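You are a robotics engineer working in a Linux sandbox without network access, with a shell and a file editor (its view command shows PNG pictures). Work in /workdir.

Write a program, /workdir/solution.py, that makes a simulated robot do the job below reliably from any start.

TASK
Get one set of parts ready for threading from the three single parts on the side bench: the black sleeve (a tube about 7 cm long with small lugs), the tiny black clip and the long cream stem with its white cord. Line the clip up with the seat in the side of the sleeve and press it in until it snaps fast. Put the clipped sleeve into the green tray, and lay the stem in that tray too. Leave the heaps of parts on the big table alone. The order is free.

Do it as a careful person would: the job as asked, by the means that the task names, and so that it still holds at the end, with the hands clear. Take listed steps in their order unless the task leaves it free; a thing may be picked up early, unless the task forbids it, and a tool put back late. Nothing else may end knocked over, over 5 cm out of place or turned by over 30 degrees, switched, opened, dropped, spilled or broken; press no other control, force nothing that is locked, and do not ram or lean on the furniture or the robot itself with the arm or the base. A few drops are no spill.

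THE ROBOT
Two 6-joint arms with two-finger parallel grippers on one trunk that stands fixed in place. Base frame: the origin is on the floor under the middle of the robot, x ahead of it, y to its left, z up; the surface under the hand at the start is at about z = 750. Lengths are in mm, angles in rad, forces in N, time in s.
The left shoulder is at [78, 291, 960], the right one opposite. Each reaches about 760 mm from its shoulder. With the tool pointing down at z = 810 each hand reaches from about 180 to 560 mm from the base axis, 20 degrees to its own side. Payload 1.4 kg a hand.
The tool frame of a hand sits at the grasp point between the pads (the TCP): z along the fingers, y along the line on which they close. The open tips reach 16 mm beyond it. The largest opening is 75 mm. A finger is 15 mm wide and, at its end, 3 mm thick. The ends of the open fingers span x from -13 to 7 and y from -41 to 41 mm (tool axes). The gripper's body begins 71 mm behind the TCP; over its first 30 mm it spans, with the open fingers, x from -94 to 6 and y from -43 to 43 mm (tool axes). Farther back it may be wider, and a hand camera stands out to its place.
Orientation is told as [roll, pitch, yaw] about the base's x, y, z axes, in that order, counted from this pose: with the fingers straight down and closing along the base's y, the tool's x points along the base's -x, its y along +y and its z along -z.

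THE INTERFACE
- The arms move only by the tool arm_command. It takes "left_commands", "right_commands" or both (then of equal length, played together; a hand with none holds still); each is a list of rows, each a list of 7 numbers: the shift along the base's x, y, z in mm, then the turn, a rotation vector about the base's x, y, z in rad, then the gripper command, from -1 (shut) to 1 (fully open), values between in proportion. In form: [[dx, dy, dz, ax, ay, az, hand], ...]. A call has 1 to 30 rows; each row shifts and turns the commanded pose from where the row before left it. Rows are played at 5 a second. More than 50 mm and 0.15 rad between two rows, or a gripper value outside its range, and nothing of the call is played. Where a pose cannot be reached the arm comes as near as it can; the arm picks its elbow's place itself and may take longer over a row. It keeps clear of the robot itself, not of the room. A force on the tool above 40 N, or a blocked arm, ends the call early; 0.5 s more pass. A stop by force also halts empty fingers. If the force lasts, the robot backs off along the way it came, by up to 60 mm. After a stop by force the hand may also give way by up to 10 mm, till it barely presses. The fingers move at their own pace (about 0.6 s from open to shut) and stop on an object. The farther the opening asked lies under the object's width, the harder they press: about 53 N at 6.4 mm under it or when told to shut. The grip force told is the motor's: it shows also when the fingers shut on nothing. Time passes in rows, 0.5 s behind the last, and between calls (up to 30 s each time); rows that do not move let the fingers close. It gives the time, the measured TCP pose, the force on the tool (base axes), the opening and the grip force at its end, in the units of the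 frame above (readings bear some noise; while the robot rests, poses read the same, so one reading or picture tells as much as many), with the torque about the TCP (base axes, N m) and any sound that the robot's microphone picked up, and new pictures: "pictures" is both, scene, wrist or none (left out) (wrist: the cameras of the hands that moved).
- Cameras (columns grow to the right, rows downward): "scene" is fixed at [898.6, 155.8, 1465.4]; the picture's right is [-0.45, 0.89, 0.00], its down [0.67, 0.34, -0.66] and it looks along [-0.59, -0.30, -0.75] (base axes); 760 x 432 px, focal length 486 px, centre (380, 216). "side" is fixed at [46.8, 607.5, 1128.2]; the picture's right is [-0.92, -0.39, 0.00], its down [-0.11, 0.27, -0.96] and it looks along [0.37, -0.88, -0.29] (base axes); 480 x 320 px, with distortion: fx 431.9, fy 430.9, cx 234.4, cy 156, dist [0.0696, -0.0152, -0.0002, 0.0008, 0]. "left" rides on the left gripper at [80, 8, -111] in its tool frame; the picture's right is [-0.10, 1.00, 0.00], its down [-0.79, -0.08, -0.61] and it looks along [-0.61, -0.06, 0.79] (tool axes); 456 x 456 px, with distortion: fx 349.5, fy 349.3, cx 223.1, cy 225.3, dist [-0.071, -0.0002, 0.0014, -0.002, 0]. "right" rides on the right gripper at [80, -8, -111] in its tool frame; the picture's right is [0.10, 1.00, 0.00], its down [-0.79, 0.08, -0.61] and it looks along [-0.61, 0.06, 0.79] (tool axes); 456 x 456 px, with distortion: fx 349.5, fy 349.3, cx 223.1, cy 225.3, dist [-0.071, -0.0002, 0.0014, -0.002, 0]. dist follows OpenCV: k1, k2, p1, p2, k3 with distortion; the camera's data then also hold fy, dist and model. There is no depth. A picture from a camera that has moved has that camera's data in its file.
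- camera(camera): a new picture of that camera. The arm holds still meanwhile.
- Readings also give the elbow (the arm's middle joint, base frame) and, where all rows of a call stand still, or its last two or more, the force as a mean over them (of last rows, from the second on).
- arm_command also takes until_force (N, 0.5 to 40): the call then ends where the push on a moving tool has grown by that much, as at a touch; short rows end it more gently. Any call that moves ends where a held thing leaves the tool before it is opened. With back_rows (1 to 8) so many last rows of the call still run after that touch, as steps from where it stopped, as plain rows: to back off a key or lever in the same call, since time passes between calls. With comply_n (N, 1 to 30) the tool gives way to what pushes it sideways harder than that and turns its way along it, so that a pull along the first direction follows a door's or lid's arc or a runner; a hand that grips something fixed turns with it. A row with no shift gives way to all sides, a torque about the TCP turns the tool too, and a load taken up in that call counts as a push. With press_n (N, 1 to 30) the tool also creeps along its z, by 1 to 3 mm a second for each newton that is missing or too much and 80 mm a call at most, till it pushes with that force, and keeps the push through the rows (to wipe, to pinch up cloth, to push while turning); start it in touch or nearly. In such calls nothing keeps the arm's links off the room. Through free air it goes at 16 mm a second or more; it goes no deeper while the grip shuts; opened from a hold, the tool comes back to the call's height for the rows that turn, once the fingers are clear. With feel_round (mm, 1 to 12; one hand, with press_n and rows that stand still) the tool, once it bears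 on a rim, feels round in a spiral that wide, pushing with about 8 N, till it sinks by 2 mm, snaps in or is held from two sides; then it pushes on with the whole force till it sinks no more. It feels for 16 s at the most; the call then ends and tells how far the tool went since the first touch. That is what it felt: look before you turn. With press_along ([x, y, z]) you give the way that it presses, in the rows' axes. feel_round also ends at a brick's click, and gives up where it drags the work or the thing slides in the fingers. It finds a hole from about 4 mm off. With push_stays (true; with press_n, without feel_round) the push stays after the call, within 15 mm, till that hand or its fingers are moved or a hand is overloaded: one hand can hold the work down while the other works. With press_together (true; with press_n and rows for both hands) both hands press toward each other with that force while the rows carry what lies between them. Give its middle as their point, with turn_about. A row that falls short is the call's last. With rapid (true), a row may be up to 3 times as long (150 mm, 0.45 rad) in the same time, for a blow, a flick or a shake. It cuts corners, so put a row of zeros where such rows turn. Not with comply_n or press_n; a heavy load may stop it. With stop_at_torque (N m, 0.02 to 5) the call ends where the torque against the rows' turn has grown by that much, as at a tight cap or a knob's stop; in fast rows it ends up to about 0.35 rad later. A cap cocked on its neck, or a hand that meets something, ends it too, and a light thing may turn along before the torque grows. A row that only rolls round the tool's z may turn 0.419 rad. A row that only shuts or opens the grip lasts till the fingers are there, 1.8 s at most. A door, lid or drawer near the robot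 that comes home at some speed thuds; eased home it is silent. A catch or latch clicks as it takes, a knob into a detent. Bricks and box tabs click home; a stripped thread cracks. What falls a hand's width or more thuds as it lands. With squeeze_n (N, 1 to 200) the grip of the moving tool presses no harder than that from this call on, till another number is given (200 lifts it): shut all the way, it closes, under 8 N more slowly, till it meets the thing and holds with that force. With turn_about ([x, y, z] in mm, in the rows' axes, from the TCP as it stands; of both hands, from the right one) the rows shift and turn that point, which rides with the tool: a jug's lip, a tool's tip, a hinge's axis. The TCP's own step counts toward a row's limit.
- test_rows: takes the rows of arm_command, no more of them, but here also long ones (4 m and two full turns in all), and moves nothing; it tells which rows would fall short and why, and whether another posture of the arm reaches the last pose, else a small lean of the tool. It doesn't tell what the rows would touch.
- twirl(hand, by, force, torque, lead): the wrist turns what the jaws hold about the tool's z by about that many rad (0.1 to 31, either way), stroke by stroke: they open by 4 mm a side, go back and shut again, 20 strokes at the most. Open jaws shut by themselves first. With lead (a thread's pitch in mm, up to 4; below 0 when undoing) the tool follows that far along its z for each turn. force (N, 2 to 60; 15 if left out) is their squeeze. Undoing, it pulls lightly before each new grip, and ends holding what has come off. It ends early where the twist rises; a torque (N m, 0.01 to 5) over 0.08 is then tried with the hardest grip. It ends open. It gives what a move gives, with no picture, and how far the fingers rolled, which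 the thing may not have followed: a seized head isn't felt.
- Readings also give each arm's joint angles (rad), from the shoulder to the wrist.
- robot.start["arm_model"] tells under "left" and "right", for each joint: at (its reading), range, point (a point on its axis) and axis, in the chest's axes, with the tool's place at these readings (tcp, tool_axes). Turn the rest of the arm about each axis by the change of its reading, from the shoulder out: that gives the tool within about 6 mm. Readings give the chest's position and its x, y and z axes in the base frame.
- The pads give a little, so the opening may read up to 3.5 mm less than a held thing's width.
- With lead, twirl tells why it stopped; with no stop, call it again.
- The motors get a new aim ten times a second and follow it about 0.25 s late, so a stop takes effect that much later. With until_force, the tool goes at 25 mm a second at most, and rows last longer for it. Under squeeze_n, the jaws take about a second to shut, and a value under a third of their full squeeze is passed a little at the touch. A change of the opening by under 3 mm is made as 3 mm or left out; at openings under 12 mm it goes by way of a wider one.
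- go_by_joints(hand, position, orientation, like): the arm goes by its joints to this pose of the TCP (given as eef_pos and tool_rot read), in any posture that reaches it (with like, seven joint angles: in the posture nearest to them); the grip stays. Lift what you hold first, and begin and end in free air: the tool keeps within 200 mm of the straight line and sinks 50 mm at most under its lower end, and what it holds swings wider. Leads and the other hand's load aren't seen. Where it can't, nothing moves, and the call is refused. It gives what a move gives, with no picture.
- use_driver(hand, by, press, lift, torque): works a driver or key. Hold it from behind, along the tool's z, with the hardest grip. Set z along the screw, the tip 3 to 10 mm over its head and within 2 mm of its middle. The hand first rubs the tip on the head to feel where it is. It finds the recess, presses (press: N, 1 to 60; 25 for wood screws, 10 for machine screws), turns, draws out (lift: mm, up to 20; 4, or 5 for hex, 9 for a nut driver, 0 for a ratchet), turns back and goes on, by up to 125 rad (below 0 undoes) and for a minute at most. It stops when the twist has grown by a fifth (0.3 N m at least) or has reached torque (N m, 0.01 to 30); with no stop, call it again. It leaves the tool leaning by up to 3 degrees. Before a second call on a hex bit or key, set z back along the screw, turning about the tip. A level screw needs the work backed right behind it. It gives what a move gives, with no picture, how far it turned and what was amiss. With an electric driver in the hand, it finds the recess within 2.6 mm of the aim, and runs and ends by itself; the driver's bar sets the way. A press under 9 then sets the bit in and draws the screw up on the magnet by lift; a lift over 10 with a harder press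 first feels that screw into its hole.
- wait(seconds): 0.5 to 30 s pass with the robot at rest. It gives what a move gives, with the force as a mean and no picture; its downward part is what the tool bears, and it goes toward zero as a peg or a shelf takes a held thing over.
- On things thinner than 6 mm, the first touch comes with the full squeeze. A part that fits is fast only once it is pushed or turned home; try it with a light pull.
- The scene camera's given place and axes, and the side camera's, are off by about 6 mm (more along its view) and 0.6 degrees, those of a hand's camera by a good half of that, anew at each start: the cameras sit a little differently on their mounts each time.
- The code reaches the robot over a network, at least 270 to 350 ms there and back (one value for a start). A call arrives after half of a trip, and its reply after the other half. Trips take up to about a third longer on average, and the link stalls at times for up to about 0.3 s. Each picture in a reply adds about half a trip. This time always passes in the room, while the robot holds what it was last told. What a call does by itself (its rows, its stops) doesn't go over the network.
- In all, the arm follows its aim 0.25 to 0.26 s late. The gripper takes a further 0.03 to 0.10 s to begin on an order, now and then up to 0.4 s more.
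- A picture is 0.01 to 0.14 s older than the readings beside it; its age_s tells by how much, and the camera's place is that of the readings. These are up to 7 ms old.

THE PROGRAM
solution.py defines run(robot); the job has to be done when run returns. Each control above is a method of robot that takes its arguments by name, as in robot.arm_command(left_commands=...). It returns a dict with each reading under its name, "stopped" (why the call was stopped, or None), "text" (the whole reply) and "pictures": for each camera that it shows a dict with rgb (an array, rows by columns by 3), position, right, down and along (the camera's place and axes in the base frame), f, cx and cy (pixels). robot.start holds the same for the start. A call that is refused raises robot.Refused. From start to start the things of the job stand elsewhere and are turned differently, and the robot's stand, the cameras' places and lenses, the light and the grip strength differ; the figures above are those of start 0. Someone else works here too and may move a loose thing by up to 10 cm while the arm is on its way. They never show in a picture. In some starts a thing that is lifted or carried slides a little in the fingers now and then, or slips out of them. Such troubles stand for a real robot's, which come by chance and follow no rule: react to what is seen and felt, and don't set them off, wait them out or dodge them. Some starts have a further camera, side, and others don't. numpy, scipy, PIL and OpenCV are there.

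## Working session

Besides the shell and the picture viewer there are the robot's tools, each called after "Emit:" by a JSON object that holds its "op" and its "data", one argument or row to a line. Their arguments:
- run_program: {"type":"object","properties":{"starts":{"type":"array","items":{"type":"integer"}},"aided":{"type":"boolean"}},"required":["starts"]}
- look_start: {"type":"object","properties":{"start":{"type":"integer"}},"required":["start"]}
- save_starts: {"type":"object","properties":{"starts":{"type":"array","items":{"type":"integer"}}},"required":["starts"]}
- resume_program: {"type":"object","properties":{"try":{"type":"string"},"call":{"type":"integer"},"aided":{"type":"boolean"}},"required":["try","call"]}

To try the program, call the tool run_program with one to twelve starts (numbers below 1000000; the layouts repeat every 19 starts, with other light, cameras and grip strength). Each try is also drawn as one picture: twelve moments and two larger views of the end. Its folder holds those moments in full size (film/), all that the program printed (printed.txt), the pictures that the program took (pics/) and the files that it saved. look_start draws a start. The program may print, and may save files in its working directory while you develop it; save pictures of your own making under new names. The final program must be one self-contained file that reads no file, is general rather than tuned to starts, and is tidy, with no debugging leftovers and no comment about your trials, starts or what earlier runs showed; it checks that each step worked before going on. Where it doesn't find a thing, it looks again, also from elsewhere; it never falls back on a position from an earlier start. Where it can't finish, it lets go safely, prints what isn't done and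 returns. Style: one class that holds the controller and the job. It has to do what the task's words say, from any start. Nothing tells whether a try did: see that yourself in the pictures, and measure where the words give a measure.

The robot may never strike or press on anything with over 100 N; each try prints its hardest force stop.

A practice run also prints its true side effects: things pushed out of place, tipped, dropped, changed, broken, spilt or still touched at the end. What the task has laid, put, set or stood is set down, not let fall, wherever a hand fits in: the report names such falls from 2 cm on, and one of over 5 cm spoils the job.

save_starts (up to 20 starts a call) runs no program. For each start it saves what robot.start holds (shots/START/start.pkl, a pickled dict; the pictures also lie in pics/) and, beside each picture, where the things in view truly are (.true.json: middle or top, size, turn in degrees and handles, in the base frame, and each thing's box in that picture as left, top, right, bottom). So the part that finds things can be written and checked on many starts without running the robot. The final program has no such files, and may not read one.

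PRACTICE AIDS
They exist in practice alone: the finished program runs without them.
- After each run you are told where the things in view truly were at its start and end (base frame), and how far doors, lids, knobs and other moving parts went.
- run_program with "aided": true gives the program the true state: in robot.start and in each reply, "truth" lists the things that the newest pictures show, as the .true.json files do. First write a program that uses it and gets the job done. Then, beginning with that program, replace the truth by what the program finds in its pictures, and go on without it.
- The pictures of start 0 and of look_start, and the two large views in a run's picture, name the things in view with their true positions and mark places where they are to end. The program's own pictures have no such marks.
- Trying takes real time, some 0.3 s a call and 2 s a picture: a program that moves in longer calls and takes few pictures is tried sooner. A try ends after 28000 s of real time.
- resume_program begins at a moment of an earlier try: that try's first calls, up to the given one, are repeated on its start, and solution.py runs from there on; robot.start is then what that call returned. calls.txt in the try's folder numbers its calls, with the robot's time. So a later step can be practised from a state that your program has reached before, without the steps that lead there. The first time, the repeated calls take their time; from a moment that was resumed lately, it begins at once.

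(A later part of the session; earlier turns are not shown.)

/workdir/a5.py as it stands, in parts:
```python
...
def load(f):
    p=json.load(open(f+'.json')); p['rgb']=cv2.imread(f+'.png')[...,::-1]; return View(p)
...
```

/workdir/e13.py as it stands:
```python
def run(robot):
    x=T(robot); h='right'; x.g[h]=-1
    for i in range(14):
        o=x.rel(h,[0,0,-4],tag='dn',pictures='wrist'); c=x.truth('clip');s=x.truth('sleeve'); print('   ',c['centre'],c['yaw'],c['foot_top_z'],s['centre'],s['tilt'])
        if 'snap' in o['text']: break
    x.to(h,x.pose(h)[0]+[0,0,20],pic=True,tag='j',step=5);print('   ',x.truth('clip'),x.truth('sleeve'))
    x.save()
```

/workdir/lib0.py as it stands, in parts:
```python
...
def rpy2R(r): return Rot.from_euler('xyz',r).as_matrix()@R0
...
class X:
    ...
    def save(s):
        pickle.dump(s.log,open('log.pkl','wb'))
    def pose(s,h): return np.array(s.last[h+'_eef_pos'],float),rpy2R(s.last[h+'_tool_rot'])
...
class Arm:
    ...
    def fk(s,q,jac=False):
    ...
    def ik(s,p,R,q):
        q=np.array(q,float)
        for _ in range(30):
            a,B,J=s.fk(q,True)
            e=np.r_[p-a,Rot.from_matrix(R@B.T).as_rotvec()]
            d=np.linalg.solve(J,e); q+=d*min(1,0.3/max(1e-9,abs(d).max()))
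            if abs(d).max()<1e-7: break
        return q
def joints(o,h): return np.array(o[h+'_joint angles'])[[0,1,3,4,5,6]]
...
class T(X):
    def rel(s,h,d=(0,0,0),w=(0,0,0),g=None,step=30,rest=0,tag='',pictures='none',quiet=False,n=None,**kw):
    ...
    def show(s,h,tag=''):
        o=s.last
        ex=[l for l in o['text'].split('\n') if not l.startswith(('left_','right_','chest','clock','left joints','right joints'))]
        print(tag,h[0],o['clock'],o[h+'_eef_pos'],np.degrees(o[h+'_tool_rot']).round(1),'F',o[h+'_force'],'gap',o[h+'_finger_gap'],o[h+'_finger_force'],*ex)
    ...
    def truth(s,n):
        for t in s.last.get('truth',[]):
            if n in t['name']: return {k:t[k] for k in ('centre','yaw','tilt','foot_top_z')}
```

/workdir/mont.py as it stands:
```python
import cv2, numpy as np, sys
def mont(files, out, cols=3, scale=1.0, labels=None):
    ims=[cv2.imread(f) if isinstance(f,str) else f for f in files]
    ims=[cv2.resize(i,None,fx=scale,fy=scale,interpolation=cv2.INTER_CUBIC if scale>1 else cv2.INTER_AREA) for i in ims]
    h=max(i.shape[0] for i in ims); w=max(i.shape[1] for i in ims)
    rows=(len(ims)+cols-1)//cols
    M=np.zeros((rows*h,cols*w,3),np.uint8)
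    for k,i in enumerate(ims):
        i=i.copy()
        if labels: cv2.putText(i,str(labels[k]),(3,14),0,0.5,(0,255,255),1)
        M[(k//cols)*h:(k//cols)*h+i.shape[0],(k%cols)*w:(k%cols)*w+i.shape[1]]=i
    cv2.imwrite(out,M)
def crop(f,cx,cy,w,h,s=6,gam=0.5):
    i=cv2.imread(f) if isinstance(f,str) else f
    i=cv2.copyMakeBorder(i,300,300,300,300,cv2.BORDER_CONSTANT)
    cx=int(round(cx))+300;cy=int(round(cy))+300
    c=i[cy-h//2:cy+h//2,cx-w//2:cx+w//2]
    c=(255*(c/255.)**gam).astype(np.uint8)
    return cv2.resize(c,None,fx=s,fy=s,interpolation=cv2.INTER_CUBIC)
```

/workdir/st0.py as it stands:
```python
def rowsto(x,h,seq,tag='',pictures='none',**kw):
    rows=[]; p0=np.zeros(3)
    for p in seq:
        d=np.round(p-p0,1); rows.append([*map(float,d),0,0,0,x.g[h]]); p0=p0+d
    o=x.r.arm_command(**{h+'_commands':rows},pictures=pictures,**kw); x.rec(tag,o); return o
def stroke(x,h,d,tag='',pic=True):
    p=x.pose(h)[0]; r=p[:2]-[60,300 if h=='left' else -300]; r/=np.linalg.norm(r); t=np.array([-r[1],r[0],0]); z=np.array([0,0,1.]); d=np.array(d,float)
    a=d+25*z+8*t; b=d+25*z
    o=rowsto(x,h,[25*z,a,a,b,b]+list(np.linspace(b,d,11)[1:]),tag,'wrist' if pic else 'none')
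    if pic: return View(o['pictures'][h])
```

Emit:
{"op": "resume_program", "data": {
  "try": "018_start0",
  "call": 51,
  "aided": true
}}

```text
start 0: the program ran to its end; ended at 138 s after 29 calls; force stops 0; side effects: clip is still touched; picture: runs/022_start0/film.png
truly, at the start (base frame, mm): spare black sleeve middle [294.0, -32.0, 758.0], turned -39.0 degrees; green tray middle [575.0, -173.0, 776.0], turned 2.0 degrees; spare stem middle [439.0, -74.0, 754.0], turned 10.0 degrees; loose clip middle [330.0, 70.0, 752.0], turned 180.0 degrees; stem's tied cord middle [339.0, -191.0, 752.0]
truly, at the end (base frame, mm): spare black sleeve middle [272.0, -58.0, 758.0], turned -50.0 degrees; green tray middle [575.0, -173.0, 776.0], turned 2.0 degrees; spare stem middle [439.0, -74.0, 754.0], turned 10.0 degrees; loose clip middle [294.0, -40.0, 769.0], turned 141.0 degrees; stem's tied cord middle [339.0, -191.0, 752.0]
yaw': 141.0, 'tilt': 2, 'foot_top_z': [765.0, 771.0]} [288.0, -44.0, 758.0]
s11 [288.37 -49.56 755.07] [ -4.43  -1.16 -46.15] [0.17 0.15 0.47] [1.37 0.97 0.2 ] 0.66
   err [ 0.21  7.48 -0.56] [295.8, -41.3, 782.6] [-1.6, -1.6, 4.8] {'centre': [296.0, -41.0, 769.0], 'yaw': 141.0, 'tilt': 3, 'foot_top_z': [766.0, 771.0]} [286.0, -44.0, 760.0]
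dn r 115.5 [300.7, -36.5, 779.4] [  3.8   0.  -41.8] F [-0.1, 0.1, 4.3] gap 6.3 43.0
    [301.0, -35.0, 766.0] 141.0 [763.0, 768.0] [289.0, -42.0, 759.0] 42
dn r 116.7 [302.7, -35.6, 777.2] [  4.2   0.  -41.9] F [-1.1, 1.0, 5.5] gap 6.3 43.0
    [303.0, -34.0, 763.0] 141.0 [760.0, 766.0] [289.0, -42.0, 759.0] 43
dn r 118.0 [298.1, -40.1, 768.2] [  2.8   0.1 -42. ] F [-0.7, -0.2, 1.6] gap 6.3 43.3
    [297.0, -39.0, 754.0] 141.0 [751.0, 757.0] [278.0, -52.0, 759.0] 9
dn r 119.3 [295.2, -41.9, 766.6] [  2.1   0.1 -41.9] F [0.5, -0.2, 7.4] gap 6.3 43.1
    [295.0, -42.0, 753.0] 141.0 [750.0, 755.0] [278.0, -52.0, 758.0] 0
dn r 120.5 [295.9, -42.4, 766.5] [  2.1   0.2 -42. ] F [-1.9, -0.7, 7.8] gap 6.3 42.7
    [295.0, -42.0, 753.0] 141.0 [750.0, 755.0] [278.0, -52.0, 758.0] 0
dn r 121.8 [295.7, -42.0, 766.2] [  2.1   0.2 -41.9] F [-2.4, -2.0, 11.6] gap 6.3 42.9
    [295.0, -42.0, 753.0] 141.0 [750.0, 755.0] [278.0, -52.0, 758.0] 0
dn r 123.1 [295.4, -41.5, 766.0] [  2.1   0.5 -41.9] F [-1.4, -2.1, 12.3] gap 6.3 42.8
    [295.0, -41.0, 753.0] 141.0 [750.0, 755.0] [278.0, -52.0, 758.0] 0
dn r 124.3 [294.7, -41.0, 765.7] [  2.1   0.6 -41.9] F [-3.1, -3.6, 15.9] gap 6.3 42.8
    [295.0, -41.0, 752.0] 141.0 [750.0, 755.0] [278.0, -52.0, 758.0] 0
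dn r 125.6 [294.8, -40.7, 765.3] [  2.2   1.2 -41.9] F [-3.9, -4.1, 19.1] gap 6.3 42.6
    [295.0, -41.0, 752.0] 140.0 [750.0, 755.0] [278.0, -52.0, 758.0] 0
dn r 126.9 [294.8, -40.1, 765.2] [  2.3   1.7 -41.9] F [-3.8, -4.7, 20.6] gap 6.3 43.2
    [295.0, -40.0, 752.0] 140.0 [750.0, 755.0] [278.0, -52.0, 758.0] 0
dn r 128.1 [294.9, -39.6, 764.9] [  2.2   1.9 -41.9] F [-3.8, -5.7, 24.4] gap 6.3 43.1
    [295.0, -40.0, 752.0] 140.0 [750.0, 755.0] [278.0, -52.0, 758.0] 0
dn r 129.4 [295.2, -39.1, 764.5] [  2.1   2.5 -41.8] F [-2.4, -6.0, 25.9] gap 6.3 42.8
    [295.0, -39.0, 752.0] 140.0 [750.0, 755.0] [278.0, -52.0, 758.0] 0
j r 136.4 [295.1, -40.2, 783.5] [  2.1   2.2 -41.8] F [-0.1, 0.1, -2.3] gap 6.3 42.9
    {'centre': [294.0, -40.0, 769.0], 'yaw': 141.0, 'tilt': 1, 'foot_top_z': [766.0, 772.0]} {'centre': [272.0, -58.0, 758.0], 'yaw': -50.0, 'tilt': 0, 'foot_top_z': [750.0, 767.0]}
```

```bash
cd /workdir && head -24 runs/022_start0/printed.txt | cut -c1-200; python3 -c "
from mont import *
mont([crop(f'runs/022_start0/s{i}.png',235,175,110,190,3) for i in range(12)],'v/m.png',6,1,list(range(12)))"
```

```text
s0 [295.56 -37.68 754.06] [ -1.87   1.1  -42.22] [0.17 0.16 0.46] [1.04 0.65 0.16] 0.94
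   err [-2.2   4.46 10.14] [299.5, -29.6, 792.6] [-1.9, -1.0, 1.9] {'centre': [299.0, -30.0, 778.0], 'yaw': 141.0, 'tilt': 2, 'foot_top_z': [775.0, 781.0]} [294.0, -32.0, 758.0]
s1 [296.09 -37.77 753.93] [ -1.96   0.65 -42.23] [0.17 0.13 0.43] [1.16 0.61 0.19] 0.89
   err [ 0.9  -0.56  1.84] [298.6, -35.5, 784.3] [0.4, 0.0, 2.9] {'centre': [298.0, -36.0, 770.0], 'yaw': 141.0, 'tilt': 2, 'foot_top_z': [767.0, 772.0]} [294.0, -32.0, 758.0]
s2 [295.54 -37.18 753.9 ] [ -1.75   0.91 -42.04] [0.17 0.14 0.43] [1.13 0.59 0.19] 0.87
   err [ 0.06 -0.13  1.28] [297.7, -34.1, 783.7] [2.2, 1.7, -0.1] {'centre': [297.0, -35.0, 769.0], 'yaw': 141.0, 'tilt': 2, 'foot_top_z': [766.0, 772.0]} [294.0, -32.0, 758.0]
s3 [296.59 -38.02 753.78] [ -1.43   1.08 -41.99] [0.19 0.15 0.44] [1.14 0.59 0.26] 0.85
   err [-2.1  -0.37  0.05] [296.9, -33.8, 782.4] [-2.5, -0.7, 4.2] {'centre': [296.0, -34.0, 768.0], 'yaw': 141.0, 'tilt': 2, 'foot_top_z': [765.0, 771.0]} [295.0, -32.0, 758.0]
s4 [293.99 -39.79 753.94] [ -1.62   0.77 -43.07] [0.17 0.15 0.42] [0.99 0.62 0.18] 0.86
   err [0.36 3.36 0.74] [298.7, -34.4, 783.1] [0.1, -0.1, 3.8] {'centre': [298.0, -35.0, 769.0], 'yaw': 141.0, 'tilt': 2, 'foot_top_z': [766.0, 771.0]} [292.0, -34.0, 758.0]
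s5 [294.3  -39.82 753.8 ] [ -1.47   0.96 -43.13] [0.17 0.15 0.43] [1.08 0.6  0.19] 0.86
   err [0.08 1.31 0.62] [297.4, -35.8, 782.9] [-1.0, -0.4, 5.3] {'centre': [296.0, -36.0, 768.0], 'yaw': 141.0, 'tilt': 2, 'foot_top_z': [766.0, 771.0]} [292.0, -34.0, 758.0]
s6 [295.34 -41.81 753.42] [ -1.68   0.6  -45.67] [0.19 0.15 0.44] [1.16 0.61 0.23] 0.83
   err [-2.17 -0.56  0.1 ] [295.5, -37.6, 782.1] [-2.3, -0.5, 4.3] {'centre': [294.0, -37.0, 768.0], 'yaw': 141.0, 'tilt': 2, 'foot_top_z': [765.0, 771.0]} [293.0, -36.0, 758.0]
s7 [293.89 -41.9  754.89] [ -2.24   0.24 -46.21] [0.16 0.15 0.52] [2.01 1.06 0.2 ] 0.6
   err [ 0.3   9.1  -1.06] [302.4, -33.0, 782.1] [-1.6, -1.6, 3.5] {'centre': [302.0, -32.0, 768.0], 'yaw': 141.0, 'tilt': 3, 'foot_top_z': [765.0, 771.0]} [292.0, -36.0, 760.0]
s8 [294.25 -44.66 753.22] [ -1.65   0.44 -50.67] [0.2  0.15 0.47] [1.28 0.71 0.26] 0.73
   err [-2.51 -0.87 -0.13] [293.9, -40.4, 781.7] [-1.7, -0.6, 6.2] {'centre': [293.0, -40.0, 768.0], 'yaw': 141.0, 'tilt': 2, 'foot_top_z': [765.0, 771.0]} [292.0, -39.0, 758.0]
s9 [291.43 -44.75 756.17] [ -2.93  -1.55 -46.97] [0.15 0.15 0.47] [1.64 0.96 0.19] 0.57
   err [ 1.6   9.92 -2.41] [301.3, -36.2, 782.0] [-0.5, -0.1, 3.0] {'centre': [301.0, -36.0, 768.0], 'yaw': 141.0, 'tilt': 3, 'foot_top_z': [765.0, 770.0]} [290.0, -40.0, 760.0]
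s10 [289.57 -49.61 753.38] [ -2.02   0.38 -47.18] [0.19 0.15 0.46] [1.21 0.67 0.24] 0.81
   err [-2.45 -0.56  0.23] [289.6, -45.1, 782.2] [-1.4, -0.4, 4.8] {'centre': [289.0, -45.0, 768.0], 'yaw': 141.0, 'tilt': 2, 'foot_top_z': [765.0, 771.0]} [288.0, -44.0, 758.0]
s11 [288.37 -49.56 755.07] [ -4.43  -1.16 -46.15] [0.17 0.15 0.47] [1.37 0.97 0.2 ] 0.66
   err [ 0.21  7.48 -0.56] [295.8, -41.3, 782.6] [-1.6, -1.6, 4.8] {'centre': [296.0, -41.0, 769.0], 'yaw': 141.0, 'tilt': 3, 'foot_top_z': [766.0, 771.0]} [286.0, -44.0, 760.0][ WARN:0@0.008] global loadsave.cpp:275 findDecoder imread_('runs/022_start0/s0.png'): can't open/read file: check file path/integrity
[ WARN:0@0.010] global loadsave.cpp:275 findDecoder imread_('runs/022_start0/s1.png'): can't open/read file: check file path/integrity
[ WARN:0@0.011] global loadsave.cpp:275 findDecoder imread_('runs/022_start0/s2.png'): can't open/read file: check file path/integrity
[ WARN:0@0.011] global loadsave.cpp:275 findDecoder imread_('runs/022_start0/s3.png'): can't open/read file: check file path/integrity
[ WARN:0@0.011] global loadsave.cpp:275 findDecoder imread_('runs/022_start0/s4.png'): can't open/read file: check file path/integrity
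[ WARN:0@0.011] global loadsave.cpp:275 findDecoder imread_('runs/022_start0/s5.png'): can't open/read file: check file path/integrity
[ WARN:0@0.011] global loadsave.cpp:275 findDecoder imread_('runs/022_start0/s6.png'): can't open/read file: check file path/integrity
[ WARN:0@0.012] global loadsave.cpp:275 findDecoder imread_('runs/022_start0/s7.png'): can't open/read file: check file path/integrity
[ WARN:0@0.012] global loadsave.cpp:275 findDecoder imread_('runs/022_start0/s8.png'): can't open/read file: check file path/integrity
[ WARN:0@0.012] global loadsave.cpp:275 findDecoder imread_('runs/022_start0/s9.png'): can't open/read file: check file path/integrity
[ WARN:0@0.012] global loadsave.cpp:275 findDecoder imread_('runs/022_start0/s10.png'): can't open/read file: check file path/integrity
[ WARN:0@0.012] global loadsave.cpp:275 findDecoder imread_('runs/022_start0/s11.png'): can't open/read file: check file path/integrity
Traceback (most recent call last):
  File "<string>", line 3, in <module>
    mont([crop(f'runs/022_start0/s{i}.png',235,175,110,190,3) for i in range(12)],'v/m.png',6,1,list(range(12)))
    ~~~~^^^^^^^^^^^^^^^^^^^^^^^^^^^^^^^^^^^^^^^^^^^^^^^^^^^^^^^^^^^^^^^^^^^^^^^^^^^^^^^^^^^^^^^^^^^^^^^^^^^^^^^^
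  File "/workdir/mont.py", line 11, in mont
    M[(k//cols)*h:(k//cols)*h+i.shape[0],(k%cols)*w:(k%cols)*w+i.shape[1]]=i
    ~^^^^^^^^^^^^^^^^^^^^^^^^^^^^^^^^^^^^^^^^^^^^^^^^^^^^^^^^^^^^^^^^^^^^^
ValueError: could not broadcast input array from shape (570,330) into shape (570,330,3)
```

View /workdir/v/m.png

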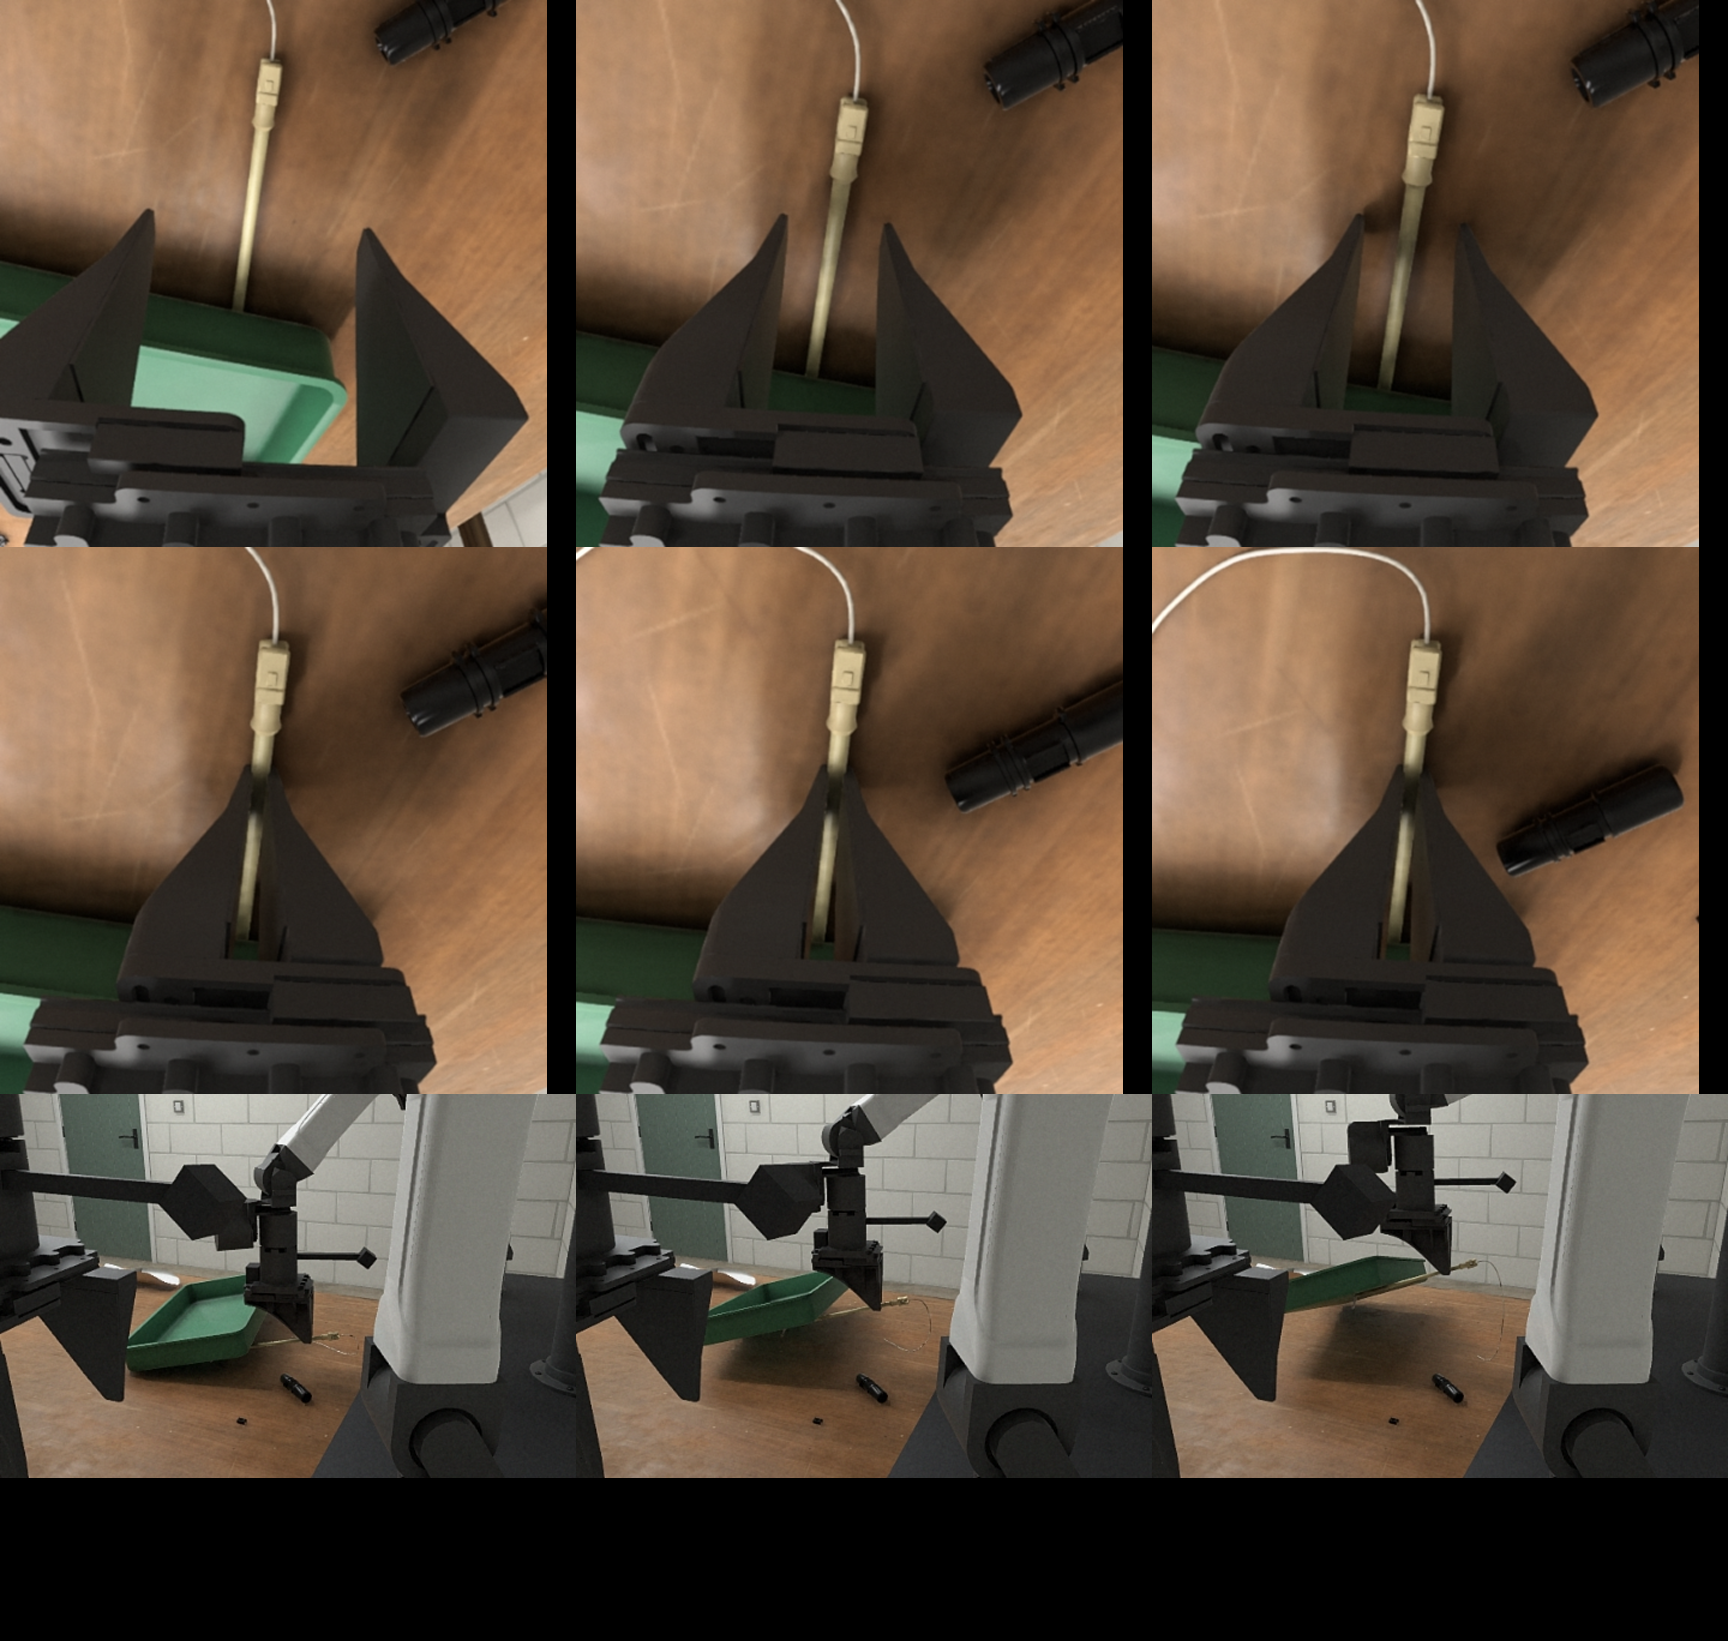

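```bash
cd /workdir && ls runs/022_start0/pics | grep right.png | head -20 | tr '\n' ' '; python3 -c "
from mont import *
import glob
f=sorted(glob.glob('runs/022_start0/pics/*_right.png'))[1:]
mont([crop(f[i],228,190,70,130,5) for i in (0,2,3,6)]+[cv2.imread('runs/022_start0/fit_s3.png')[:650,:400]],'v/m2.png',5,1)"
```

```text
064_right.png 065_right.png 067_right.png 068_right.png 070_right.png 071_right.png 073_right.png 074_right.png 076_right.png 077_right.png 079_right.png 080_right.png 082_right.png 083_right.png 084_right.png 086_right.png 087_right.png 088_right.png 089_right.png 090_right.png 
```

View /workdir/v/m2.png

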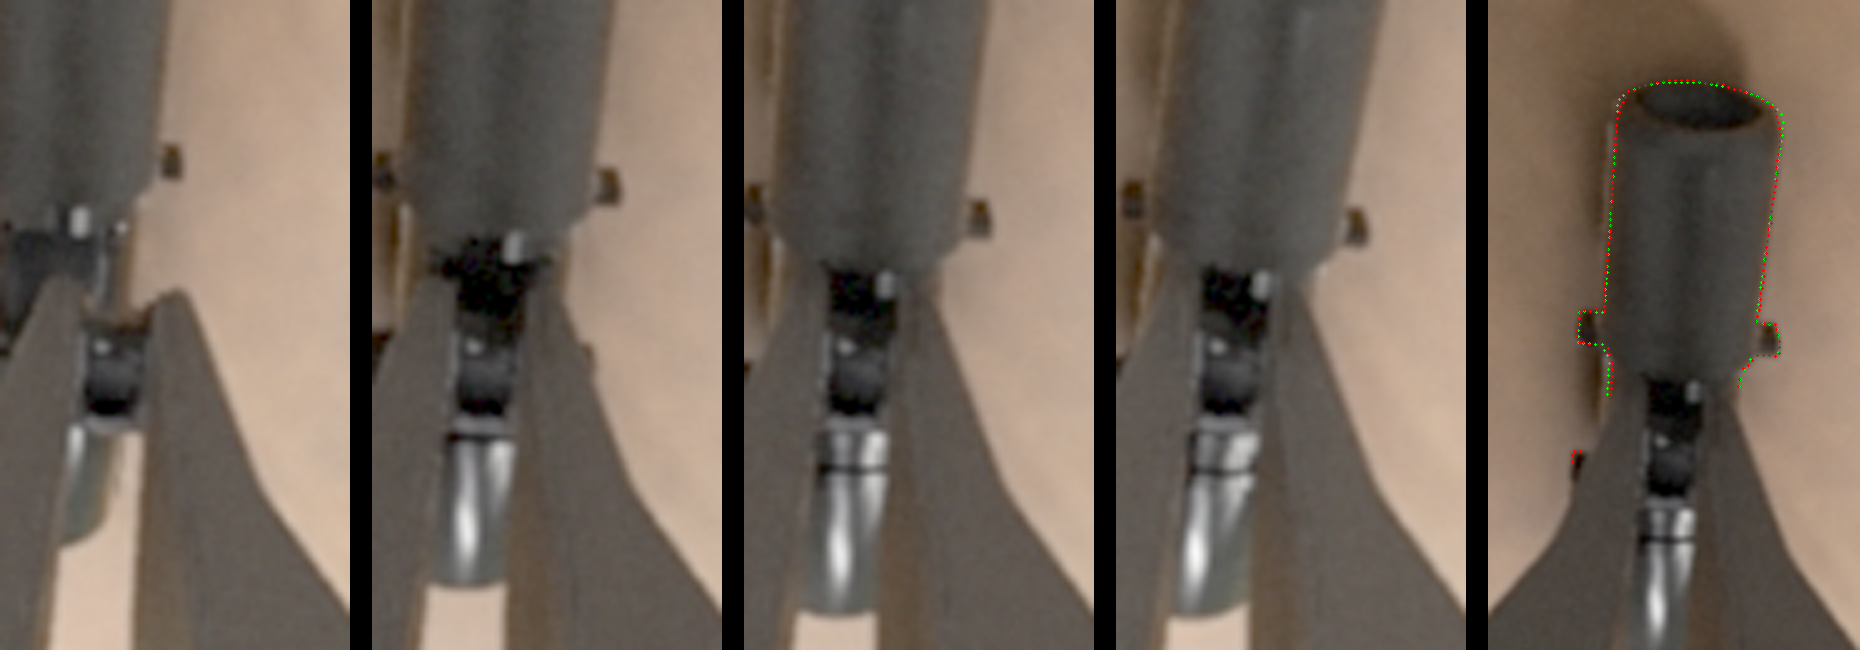

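```bash
cd /workdir && sed -n 50,58p runs/022_start0/calls.txt; cat lib0.py fit0.py mod0.py e13.py > solution.py; sed -i "s/,pictures='wrist'); c=x.truth/,pictures='wrist'); c=x.truth/; s/for i in range(14)/for i in range(13)/" solution.py
```

```text
50 63.3 s arm_command
51 64.4 s arm_command
52 68.5 s arm_command
53 72.7 s arm_command
54 76.8 s arm_command
55 80.9 s arm_command
56 85.1 s arm_command
57 89.2 s arm_command
58 93.4 s arm_command
```

Emit:
{"op": "resume_program", "data": {
  "try": "022_start0",
  "call": 55,
  "aided": true
}}

```text
start 0: the program ran to its end; ended at 98 s after 12 calls; force stops 0; side effects: clip is still touched; picture: runs/023_start0/film.png
truly, at the start (base frame, mm): spare black sleeve middle [294.0, -32.0, 758.0], turned -39.0 degrees; green tray middle [575.0, -173.0, 776.0], turned 2.0 degrees; spare stem middle [439.0, -74.0, 754.0], turned 10.0 degrees; loose clip middle [330.0, 70.0, 752.0], turned 180.0 degrees; stem's tied cord middle [339.0, -191.0, 752.0]
truly, at the end (base frame, mm): spare black sleeve middle [293.0, -37.0, 758.0], turned -41.0 degrees; green tray middle [575.0, -173.0, 776.0], turned 2.0 degrees; spare stem middle [439.0, -74.0, 754.0], turned 10.0 degrees; loose clip middle [298.0, -31.0, 787.0], turned 141.0 degrees; stem's tied cord middle [339.0, -191.0, 752.0]
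dn r 82.2 [297.7, -33.5, 782.4] [  1.   -0.1 -41.8] F [-1.0, -0.6, 4.6] gap 6.3 42.9
    [297.0, -34.0, 768.0] 141.0 [765.0, 771.0] [295.0, -32.0, 758.0] 0
dn r 83.5 [298.0, -33.3, 781.8] [  1.1   0.2 -41.8] F [-3.1, -1.1, 8.2] gap 6.3 42.6
    [297.0, -33.0, 768.0] 141.0 [765.0, 770.0] [296.0, -32.0, 758.0] 0
dn r 84.8 [298.2, -32.9, 781.6] [  1.2   0.3 -41.8] F [-2.2, -2.0, 10.1] gap 6.3 43.1
    [297.0, -33.0, 768.0] 141.0 [765.0, 770.0] [296.0, -32.0, 758.0] 0
dn r 86.0 [298.2, -32.8, 781.3] [  1.3   0.7 -41.7] F [-2.4, -2.6, 12.4] gap 6.3 42.8
    [297.0, -32.0, 768.0] 141.0 [765.0, 770.0] [296.0, -32.0, 758.0] 0
dn r 87.2 [297.6, -32.0, 781.3] [  1.3   1.  -41.7] F [-3.4, -3.3, 14.4] gap 6.3 43.2
    [297.0, -32.0, 768.0] 141.0 [765.0, 770.0] [296.0, -32.0, 758.0] 0
dn r 88.5 [297.4, -31.6, 781.0] [  1.3   1.3 -41.7] F [-3.4, -4.4, 17.1] gap 6.3 42.5
    [297.0, -32.0, 767.0] 141.0 [765.0, 770.0] [296.0, -31.0, 758.0] 0
dn r 89.8 [297.6, -31.6, 780.3] [  1.3   1.7 -41.7] F [-1.4, -4.0, 18.5] gap 6.3 42.9 heard: snap
    [297.0, -32.0, 767.0] 141.0 [764.0, 770.0] [296.0, -31.0, 758.0] 0
j r 96.2 [299.1, -30.8, 802.8] [  1.6   1.4 -42. ] F [3.8, 3.2, -1.7] gap 6.3 42.9
    {'centre': [298.0, -31.0, 787.0], 'yaw': 141.0, 'tilt': 3, 'foot_top_z': [785.0, 790.0]} {'centre': [293.0, -37.0, 758.0], 'yaw': -41.0, 'tilt': 0, 'foot_top_z': [750.0, 767.0]}
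```

```bash
cd /workdir && python3 -c "
import pickle
L=pickle.load(open('runs/023_start0/log.pkl','rb'))
for t,o,c in L[-7:]:
    print(t,o['clock'],o['right_eef_pos'],o['right_force'],[l for l in o['text'].split('\n') if not l.startswith(('left','right','chest','clock'))],[(x['name'][-6:],x['centre'],x['tilt']) for x in o.get('truth',[]) if 'clip' in x['name'] or 'sleeve' in x['name']])
"; cat > e17.py <<'E'
def run(robot):
    x=T(robot); h='right'; x.g[h]=-1
    for i in range(14):
        o=x.rel(h,[0,0,4],tag='up',pictures='wrist'); c=x.truth('clip');s=x.truth('sleeve'); print('   ',c['centre'],c['yaw'],c['foot_top_z'],s['centre'],s['tilt'])
    x.save()
E
cat lib0.py e17.py > solution.py; tail -8 runs/023_start0/calls.txt
```

```text
dn 88.5 [297.4, -31.6, 781.0] [-3.4, -4.4, 17.1] [] [('sleeve', [296.0, -31.0, 758.0], 0), ('e clip', [297.0, -32.0, 767.0], 3)]
dn 89.8 [297.6, -31.6, 780.3] [-1.4, -4.0, 18.5] ['heard: snap'] [('sleeve', [296.0, -31.0, 758.0], 0), ('e clip', [297.0, -32.0, 767.0], 3)]
j 91.6 [297.6, -31.6, 781.6] [-1.1, -0.9, 7.0] [] [('sleeve', [296.0, -31.0, 758.0], 0), ('e clip', [297.0, -32.0, 767.0], 3)]
j 93.3 [294.8, -37.3, 783.9] [-0.5, 0.3, -0.7] ['heard: pop'] [('sleeve', [293.0, -36.0, 758.0], 1), ('e clip', [295.0, -38.0, 769.0], 1)]
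j 95.1 [296.9, -33.2, 797.7] [3.0, 2.6, -2.9] [] [('sleeve', [293.0, -37.0, 758.0], 0), ('e clip', [297.0, -34.0, 782.0], 2)]
j 96.2 [299.1, -30.8, 802.8] [3.8, 3.2, -1.7] [] [('sleeve', [293.0, -37.0, 758.0], 0), ('e clip', [298.0, -31.0, 787.0], 3)]
j 97.3 [299.1, -30.8, 802.7] [1.6, 2.4, -2.2] [] [('sleeve', [293.0, -37.0, 758.0], 0), ('e clip', [298.0, -31.0, 787.0], 3)]
60 87.2 s arm_command
61 88.5 s arm_command
62 89.8 s arm_command
63 91.6 s arm_command
64 93.3 s arm_command
65 95.1 s arm_command
66 96.2 s arm_command
67 97.3 s arm_command
```

Emit:
{"op": "resume_program", "data": {
  "try": "023_start0",
  "call": 62,
  "aided": true
}}

```text
start 0: the program ran to its end; ended at 108 s after 14 calls; force stops 0; side effects: clip is still touched; picture: runs/024_start0/film.png
truly, at the start (base frame, mm): spare black sleeve middle [294.0, -32.0, 758.0], turned -39.0 degrees; green tray middle [575.0, -173.0, 776.0], turned 2.0 degrees; spare stem middle [439.0, -74.0, 754.0], turned 10.0 degrees; loose clip middle [330.0, 70.0, 752.0], turned 180.0 degrees; stem's tied cord middle [339.0, -191.0, 752.0]
truly, at the end (base frame, mm): spare black sleeve middle [294.0, -37.0, 758.0], turned -39.0 degrees; green tray middle [575.0, -173.0, 776.0], turned 2.0 degrees; spare stem middle [439.0, -74.0, 754.0], turned 10.0 degrees; loose clip middle [294.0, -40.0, 784.0], turned 141.0 degrees; stem's tied cord middle [339.0, -191.0, 752.0]
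up r 91.0 [296.9, -31.0, 780.9] [  1.4   1.7 -41.8] F [-3.3, -4.5, 17.0] gap 6.3 43.0
    [297.0, -31.0, 767.0] 141.0 [765.0, 770.0] [295.0, -31.0, 758.0] 0
up r 92.3 [296.9, -30.9, 781.1] [  1.4   1.7 -41.8] F [-2.3, -3.5, 14.4] gap 6.3 42.5
    [297.0, -31.0, 768.0] 141.0 [765.0, 770.0] [295.0, -31.0, 758.0] 0
up r 93.6 [297.0, -30.9, 781.3] [  1.4   1.8 -41.8] F [-3.2, -3.6, 10.9] gap 6.3 42.9
    [297.0, -31.0, 768.0] 141.0 [765.0, 771.0] [295.0, -31.0, 758.0] 0
up r 94.9 [297.3, -31.0, 781.4] [  1.5   1.8 -41.8] F [-1.6, -1.2, 10.5] gap 6.3 42.9
    [297.0, -31.0, 768.0] 141.0 [765.0, 771.0] [295.0, -30.0, 758.0] 0
up r 96.1 [297.2, -30.9, 781.7] [  1.5   1.8 -41.8] F [0.5, -0.8, 7.7] gap 6.3 42.7
    [297.0, -31.0, 768.0] 141.0 [765.0, 771.0] [295.0, -30.0, 758.0] 0
up r 97.4 [297.3, -30.8, 782.0] [  1.5   1.8 -41.7] F [-1.4, -2.3, 5.8] gap 6.3 42.4
    [297.0, -31.0, 768.0] 141.0 [765.0, 771.0] [295.0, -30.0, 758.0] 0
up r 98.7 [297.3, -31.2, 782.4] [  1.4   1.7 -41.8] F [-1.5, -1.4, 2.1] gap 6.3 42.5
    [297.0, -31.0, 768.0] 141.0 [765.0, 771.0] [295.0, -30.0, 758.0] 0
up r 100.0 [297.1, -31.8, 782.7] [  1.3   1.5 -41.8] F [0.6, 0.0, 0.5] gap 6.3 42.7
    [297.0, -32.0, 768.0] 141.0 [765.0, 771.0] [295.0, -31.0, 758.0] 0
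up r 101.3 [296.2, -34.5, 782.8] [  0.5   1.1 -41.8] F [-0.9, -0.2, 0.0] gap 6.3 43.2
    [296.0, -35.0, 768.0] 141.0 [765.0, 771.0] [295.0, -33.0, 758.0] 1
up r 102.5 [295.0, -38.0, 784.1] [ -0.3   0.5 -41.8] F [2.9, 0.8, -2.5] gap 6.3 43.6
    [295.0, -39.0, 769.0] 141.0 [766.0, 772.0] [294.0, -37.0, 758.0] 1
up r 103.8 [294.1, -39.2, 787.6] [ -0.5   0.4 -41.8] F [0.8, -0.6, -2.9] gap 6.3 42.8
    [294.0, -40.0, 773.0] 141.0 [770.0, 775.0] [294.0, -37.0, 758.0] 0
up r 105.0 [294.1, -39.6, 790.3] [ -0.6   0.4 -41.8] F [-0.4, -0.4, -1.4] gap 6.3 42.8
    [294.0, -41.0, 775.0] 141.0 [773.0, 778.0] [294.0, -37.0, 758.0] 0
up r 106.3 [294.1, -39.2, 793.7] [ -0.6   0.4 -41.8] F [-0.2, -1.0, -1.9] gap 6.3 42.5
    [294.0, -40.0, 778.0] 141.0 [776.0, 781.0] [294.0, -37.0, 758.0] 0
up r 107.6 [294.5, -38.9, 799.2] [ -0.6   0.4 -41.8] F [0.8, 0.7, -2.7] gap 6.3 43.4
    [294.0, -40.0, 784.0] 141.0 [781.0, 787.0] [294.0, -37.0, 758.0] 0
```

```bash
cd /workdir
cat > e18.py <<'E'
def tr(x):
    c=x.truth('clip');s=x.truth('sleeve'); print('   ',c['centre'],c['yaw'],c['tilt'],c['foot_top_z'],s['centre'],s['yaw'],s['tilt'])
def run(robot):
    x=T(robot); h='right'; x.g[h]=-1
    for i in range(6):
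        o=x.rel(h,[0,0,-4],tag='dn',pictures='wrist'); tr(x)
        if 'snap' in o['text']: break
    x.rel(h,[0,0,24],step=6,tag='unload',pictures='wrist'); tr(x)
    x.rel(h,g=-0.1,rest=2,tag='open',pictures='wrist'); tr(x)
    x.rel(h,[0,0,30],tag='up',pictures='wrist'); tr(x)
    P=np.array([297.4,-32,781.5])
    for i in range(4):
        stroke(x,h,P-x.pose(h)[0],pic=False); x.show(h)
    x.rel(h,g=-1,rest=5,tag='shut',pictures='wrist'); tr(x)
    for i in range(3):
        x.rel(h,[0,0,12],tag='up',pictures='wrist'); tr(x)
    x.save()
E
cat lib0.py st0.py e18.py > solution.py; python3 -c "
import json,glob
seen=set()
for f in glob.glob('shots/*/pics/*.true.json'):
    d=json.load(open(f))
    for t in d['things']:
        if t['name'] not in seen: seen.add(t['name']); print(t)
print(d.keys())" | cut -c1-220
```

```text
{'name': 'spare black sleeve', 'centre': [334.0, 154.0, 758.0], 'size': [68.0, 23.0, 17.0], 'yaw': 30.0, 'tilt': 0, 'foot_top_z': [750.0, 767.0], 'box': [201, 183, 224, 198]}
{'name': 'green tray', 'centre': [525.0, -123.0, 776.0], 'size': [200.0, 340.0, 45.0], 'yaw': 2.0, 'tilt': 1, 'foot_top_z': [750.0, 803.0], 'box': [267, 171, 471, 280]}
{'name': 'spare stem', 'centre': [389.0, -24.0, 754.0], 'size': [203.0, 12.0, 8.0], 'yaw': 10.0, 'tilt': 90, 'foot_top_z': [747.0, 762.0], 'box': [225, 212, 285, 232]}
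{'name': 'loose clip', 'centre': [280.0, 120.0, 752.0], 'size': [12.0, 8.0, 5.0], 'yaw': 180.0, 'tilt': 0, 'foot_top_z': [750.0, 755.0]}
{'name': "stem's tied cord", 'centre': [289.0, -141.0, 752.0], 'corners': [[289.0, -42.0, 756.0], [261.0, -59.0, 754.0], [352.0, -239.0, 751.0], [352.0, -239.0, 751.0]], 'top_z': 756.0, 'box': [216, 229, 311, 278]}
dict_keys(['time_s', 'things'])
```

Emit:
{"op": "resume_program", "data": {
  "try": "023_start0",
  "call": 61,
  "aided": true
}}

```text
start 0: the program ran to its end; ended at 125 s after 17 calls; force stops 0; side effects: clip is still touched; picture: runs/025_start0/film.png
truly, at the start (base frame, mm): spare black sleeve middle [294.0, -32.0, 758.0], turned -39.0 degrees; green tray middle [575.0, -173.0, 776.0], turned 2.0 degrees; spare stem middle [439.0, -74.0, 754.0], turned 10.0 degrees; loose clip middle [330.0, 70.0, 752.0], turned 180.0 degrees; stem's tied cord middle [339.0, -191.0, 752.0]
truly, at the end (base frame, mm): spare black sleeve middle [289.0, -36.0, 758.0], turned -43.0 degrees; green tray middle [575.0, -173.0, 776.0], turned 2.0 degrees; spare stem middle [439.0, -74.0, 754.0], turned 10.0 degrees; loose clip middle [291.0, -37.0, 796.0], turned 141.0 degrees; stem's tied cord middle [339.0, -191.0, 752.0]
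dn r 89.8 [296.6, -32.1, 780.6] [  1.1   1.5 -41.8] F [-3.5, -3.9, 19.0] gap 6.3 42.9
    [296.0, -33.0, 767.0] 141.0 3 [764.0, 770.0] [295.0, -32.0, 758.0] -40.0 0
dn r 91.0 [296.7, -32.0, 780.3] [  1.2   2.1 -41.8] F [-4.5, -4.8, 22.8] gap 6.3 42.6
    [296.0, -33.0, 767.0] 141.0 4 [764.0, 770.0] [295.0, -32.0, 758.0] -40.0 0
dn r 92.3 [296.8, -32.0, 780.0] [  1.2   2.2 -41.8] F [-3.7, -7.2, 24.8] gap 6.3 42.7
    [296.0, -32.0, 767.0] 141.0 4 [764.0, 770.0] [295.0, -31.0, 758.0] -40.0 0
dn r 93.6 [296.9, -31.7, 779.8] [  1.1   2.3 -41.8] F [-5.4, -6.9, 25.9] gap 6.3 42.8
    [297.0, -32.0, 767.0] 141.0 4 [764.0, 770.0] [295.0, -31.0, 758.0] -40.0 0
dn r 94.9 [297.0, -31.5, 779.6] [  1.1   2.9 -41.7] F [-3.3, -7.7, 28.0] gap 6.3 42.6
    [297.0, -32.0, 767.0] 141.0 4 [764.0, 770.0] [295.0, -31.0, 758.0] -39.0 0
dn r 96.1 [296.2, -31.6, 777.6] [  0.8   3.1 -41.8] F [-2.9, -6.8, 29.8] gap 6.3 42.5
    [297.0, -31.0, 767.0] 141.0 4 [764.0, 770.0] [295.0, -30.0, 758.0] -39.0 0
unload r 98.0 [297.2, -30.8, 780.6] [  1.2   3.1 -41.7] F [-0.3, -3.9, 16.0] gap 6.3 43.1
    [297.0, -31.0, 767.0] 141.0 5 [764.0, 770.0] [295.0, -30.0, 758.0] -39.0 0
open r 100.0 [298.3, -32.8, 765.7] [  1.1   1.4 -41.6] F [1.3, -1.2, 9.3] gap 33.4 0.2 heard: pop
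    [297.0, -31.0, 768.0] 141.0 0 [765.0, 770.0] [295.0, -30.0, 758.0] -39.0 0
up r 101.2 [294.8, -40.6, 777.9] [ -0.4   0.4 -41.6] F [2.6, 1.7, -3.1] gap 33.3 0.0
    [294.0, -34.0, 768.0] 137.0 0 [765.0, 770.0] [293.0, -33.0, 758.0] -42.0 0
 r 105.3 [300.0, -25.4, 791.8] [  0.9   0.1 -41.9] F [-0.9, 1.0, 1.7] gap 33.3 0.1
 r 109.2 [296.8, -31.8, 779.8] [  0.9   0.  -41.9] F [-1.2, 1.0, 1.0] gap 33.3 0.0
 r 113.0 [297.5, -31.0, 781.5] [  0.8   0.1 -41.9] F [-0.4, 0.6, 1.2] gap 33.3 0.1
 r 116.9 [297.1, -33.0, 782.2] [  0.9   0.  -41.9] F [2.3, 2.1, 1.4] gap 33.3 0.1
shut r 120.8 [296.7, -33.5, 782.1] [  0.8   0.2 -41.9] F [-1.2, -0.7, 1.6] gap 6.5 24.2
    [295.0, -33.0, 769.0] 140.0 1 [766.0, 771.0] [294.0, -31.0, 758.0] -40.0 1
up r 122.1 [292.0, -37.7, 784.4] [ -0.9   0.4 -41.9] F [2.2, 2.3, -2.8] gap 6.5 24.1
    [290.0, -38.0, 770.0] 141.0 1 [767.0, 773.0] [289.0, -36.0, 758.0] -43.0 0
up r 123.4 [292.8, -36.9, 797.1] [ -0.7   0.4 -41.9] F [2.8, 1.4, -2.1] gap 6.5 24.8
    [291.0, -37.0, 783.0] 141.0 1 [780.0, 786.0] [289.0, -36.0, 758.0] -43.0 0
up r 124.6 [292.6, -36.6, 809.6] [ -0.7   0.4 -41.8] F [-2.4, -2.6, -2.4] gap 6.5 24.2
    [291.0, -37.0, 795.0] 141.0 0 [793.0, 798.0] [289.0, -36.0, 758.0] -43.0 0
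```

```bash
cd /workdir && cat > a14.py <<'E'
import sys
exec(open('lib0.py').read())
np.set_printoptions(linewidth=220,suppress=True,precision=2)
s=pickle.load(open('shots/0/start.pkl','rb')); h='right'
A=Arm(s['arm_model'][h],np.array(s['chest position']))
for d,st in (('019_start0',4),('022_start0',4),('025_start0',4),('009_start0',5)):
    L=[l for l in pickle.load(open(f'runs/{d}/log.pkl','rb')) if l[0]=='dn'][-12:]
    if d[:3]=='009': L=L[-8:]
    o=L[0][1]; p0=np.array(o[h+'_eef_pos']); R0_=rpy2R(o[h+'_tool_rot']); q0=joints(o,h)
    E=[];Tq=[]
    for i,(t,o,c) in enumerate(L):
        q=A.ik(np.array(o[h+'_eef_pos']),rpy2R(o[h+'_tool_rot']),q0); qc=A.ik(p0-[0,0,st*i],R0_,q0)
        J=A.fk(q,True)[2]; tau=-J.T@np.r_[np.array(o[h+'_force'])/1e3,o[h+'_moment']]
        E.append(qc-q);Tq.append(tau)
    E=np.array(E);Tq=np.array(Tq)
    print(d,'range',np.ptp(E,axis=0)*1e3,'k',np.array([np.polyfit(E[:,j],Tq[:,j],1)[0] for j in range(6)]),'r',np.array([np.corrcoef(E[:,j],Tq[:,j])[0,1] for j in range(6)]))
L=pickle.load(open('runs/021_start0/log.pkl','rb'))[3:]
E=[];Tq=[]
for t,o,c in L:
    q=A.ik(np.array(o[h+'_eef_pos']),rpy2R(o[h+'_tool_rot']),joints(o,h)); qc=A.ik(*c[h],q)
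    J=A.fk(q,True)[2]; Tq.append(-J.T@np.r_[np.array(o[h+'_force'])/1e3,o[h+'_moment']]); E.append(qc-q)
E=np.array(E);Tq=np.array(Tq)
print('k',np.array([np.polyfit(E[:,j],Tq[:,j],1)[0] for j in range(6)]),'r',np.array([np.corrcoef(E[:,j],Tq[:,j])[0,1] for j in range(6)]),Tq.mean(0),Tq.std(0))
E
python3 a14.py
```

```text
019_start0 range [  4.21  64.22  24.12 102.88  26.27   6.02] k [70.68 69.26 20.34 17.15 21.4  27.66] r [0.4  0.97 0.26 0.89 0.81 0.71]
022_start0 range [ 14.19  78.    29.03 131.58  43.2   14.66] k [56.51 76.17 51.91 13.55 11.23 15.3 ] r [0.72 0.98 0.82 0.96 0.84 0.76]
025_start0 range [10.81 33.85 22.42 65.46 27.2  12.48] k [93.7  88.07 51.41  5.87 -0.73  4.58] r [ 0.83  0.98  0.83  0.6  -0.06  0.36]
009_start0 range [ 7.58 81.62 24.82 98.72 22.4  11.35] k [85.64 73.97 79.12 13.09  8.83 12.36] r [0.81 1.   0.88 0.89 0.54 0.74]
k [  9.94  15.84   4.26  16.21 -11.64   8.11] r [ 0.09  0.17  0.03  0.1  -0.07  0.29] [-0.12  0.56  0.24 -0.13  0.08 -0.04] [0.22 0.35 0.65 0.47 0.1  0.05]
```

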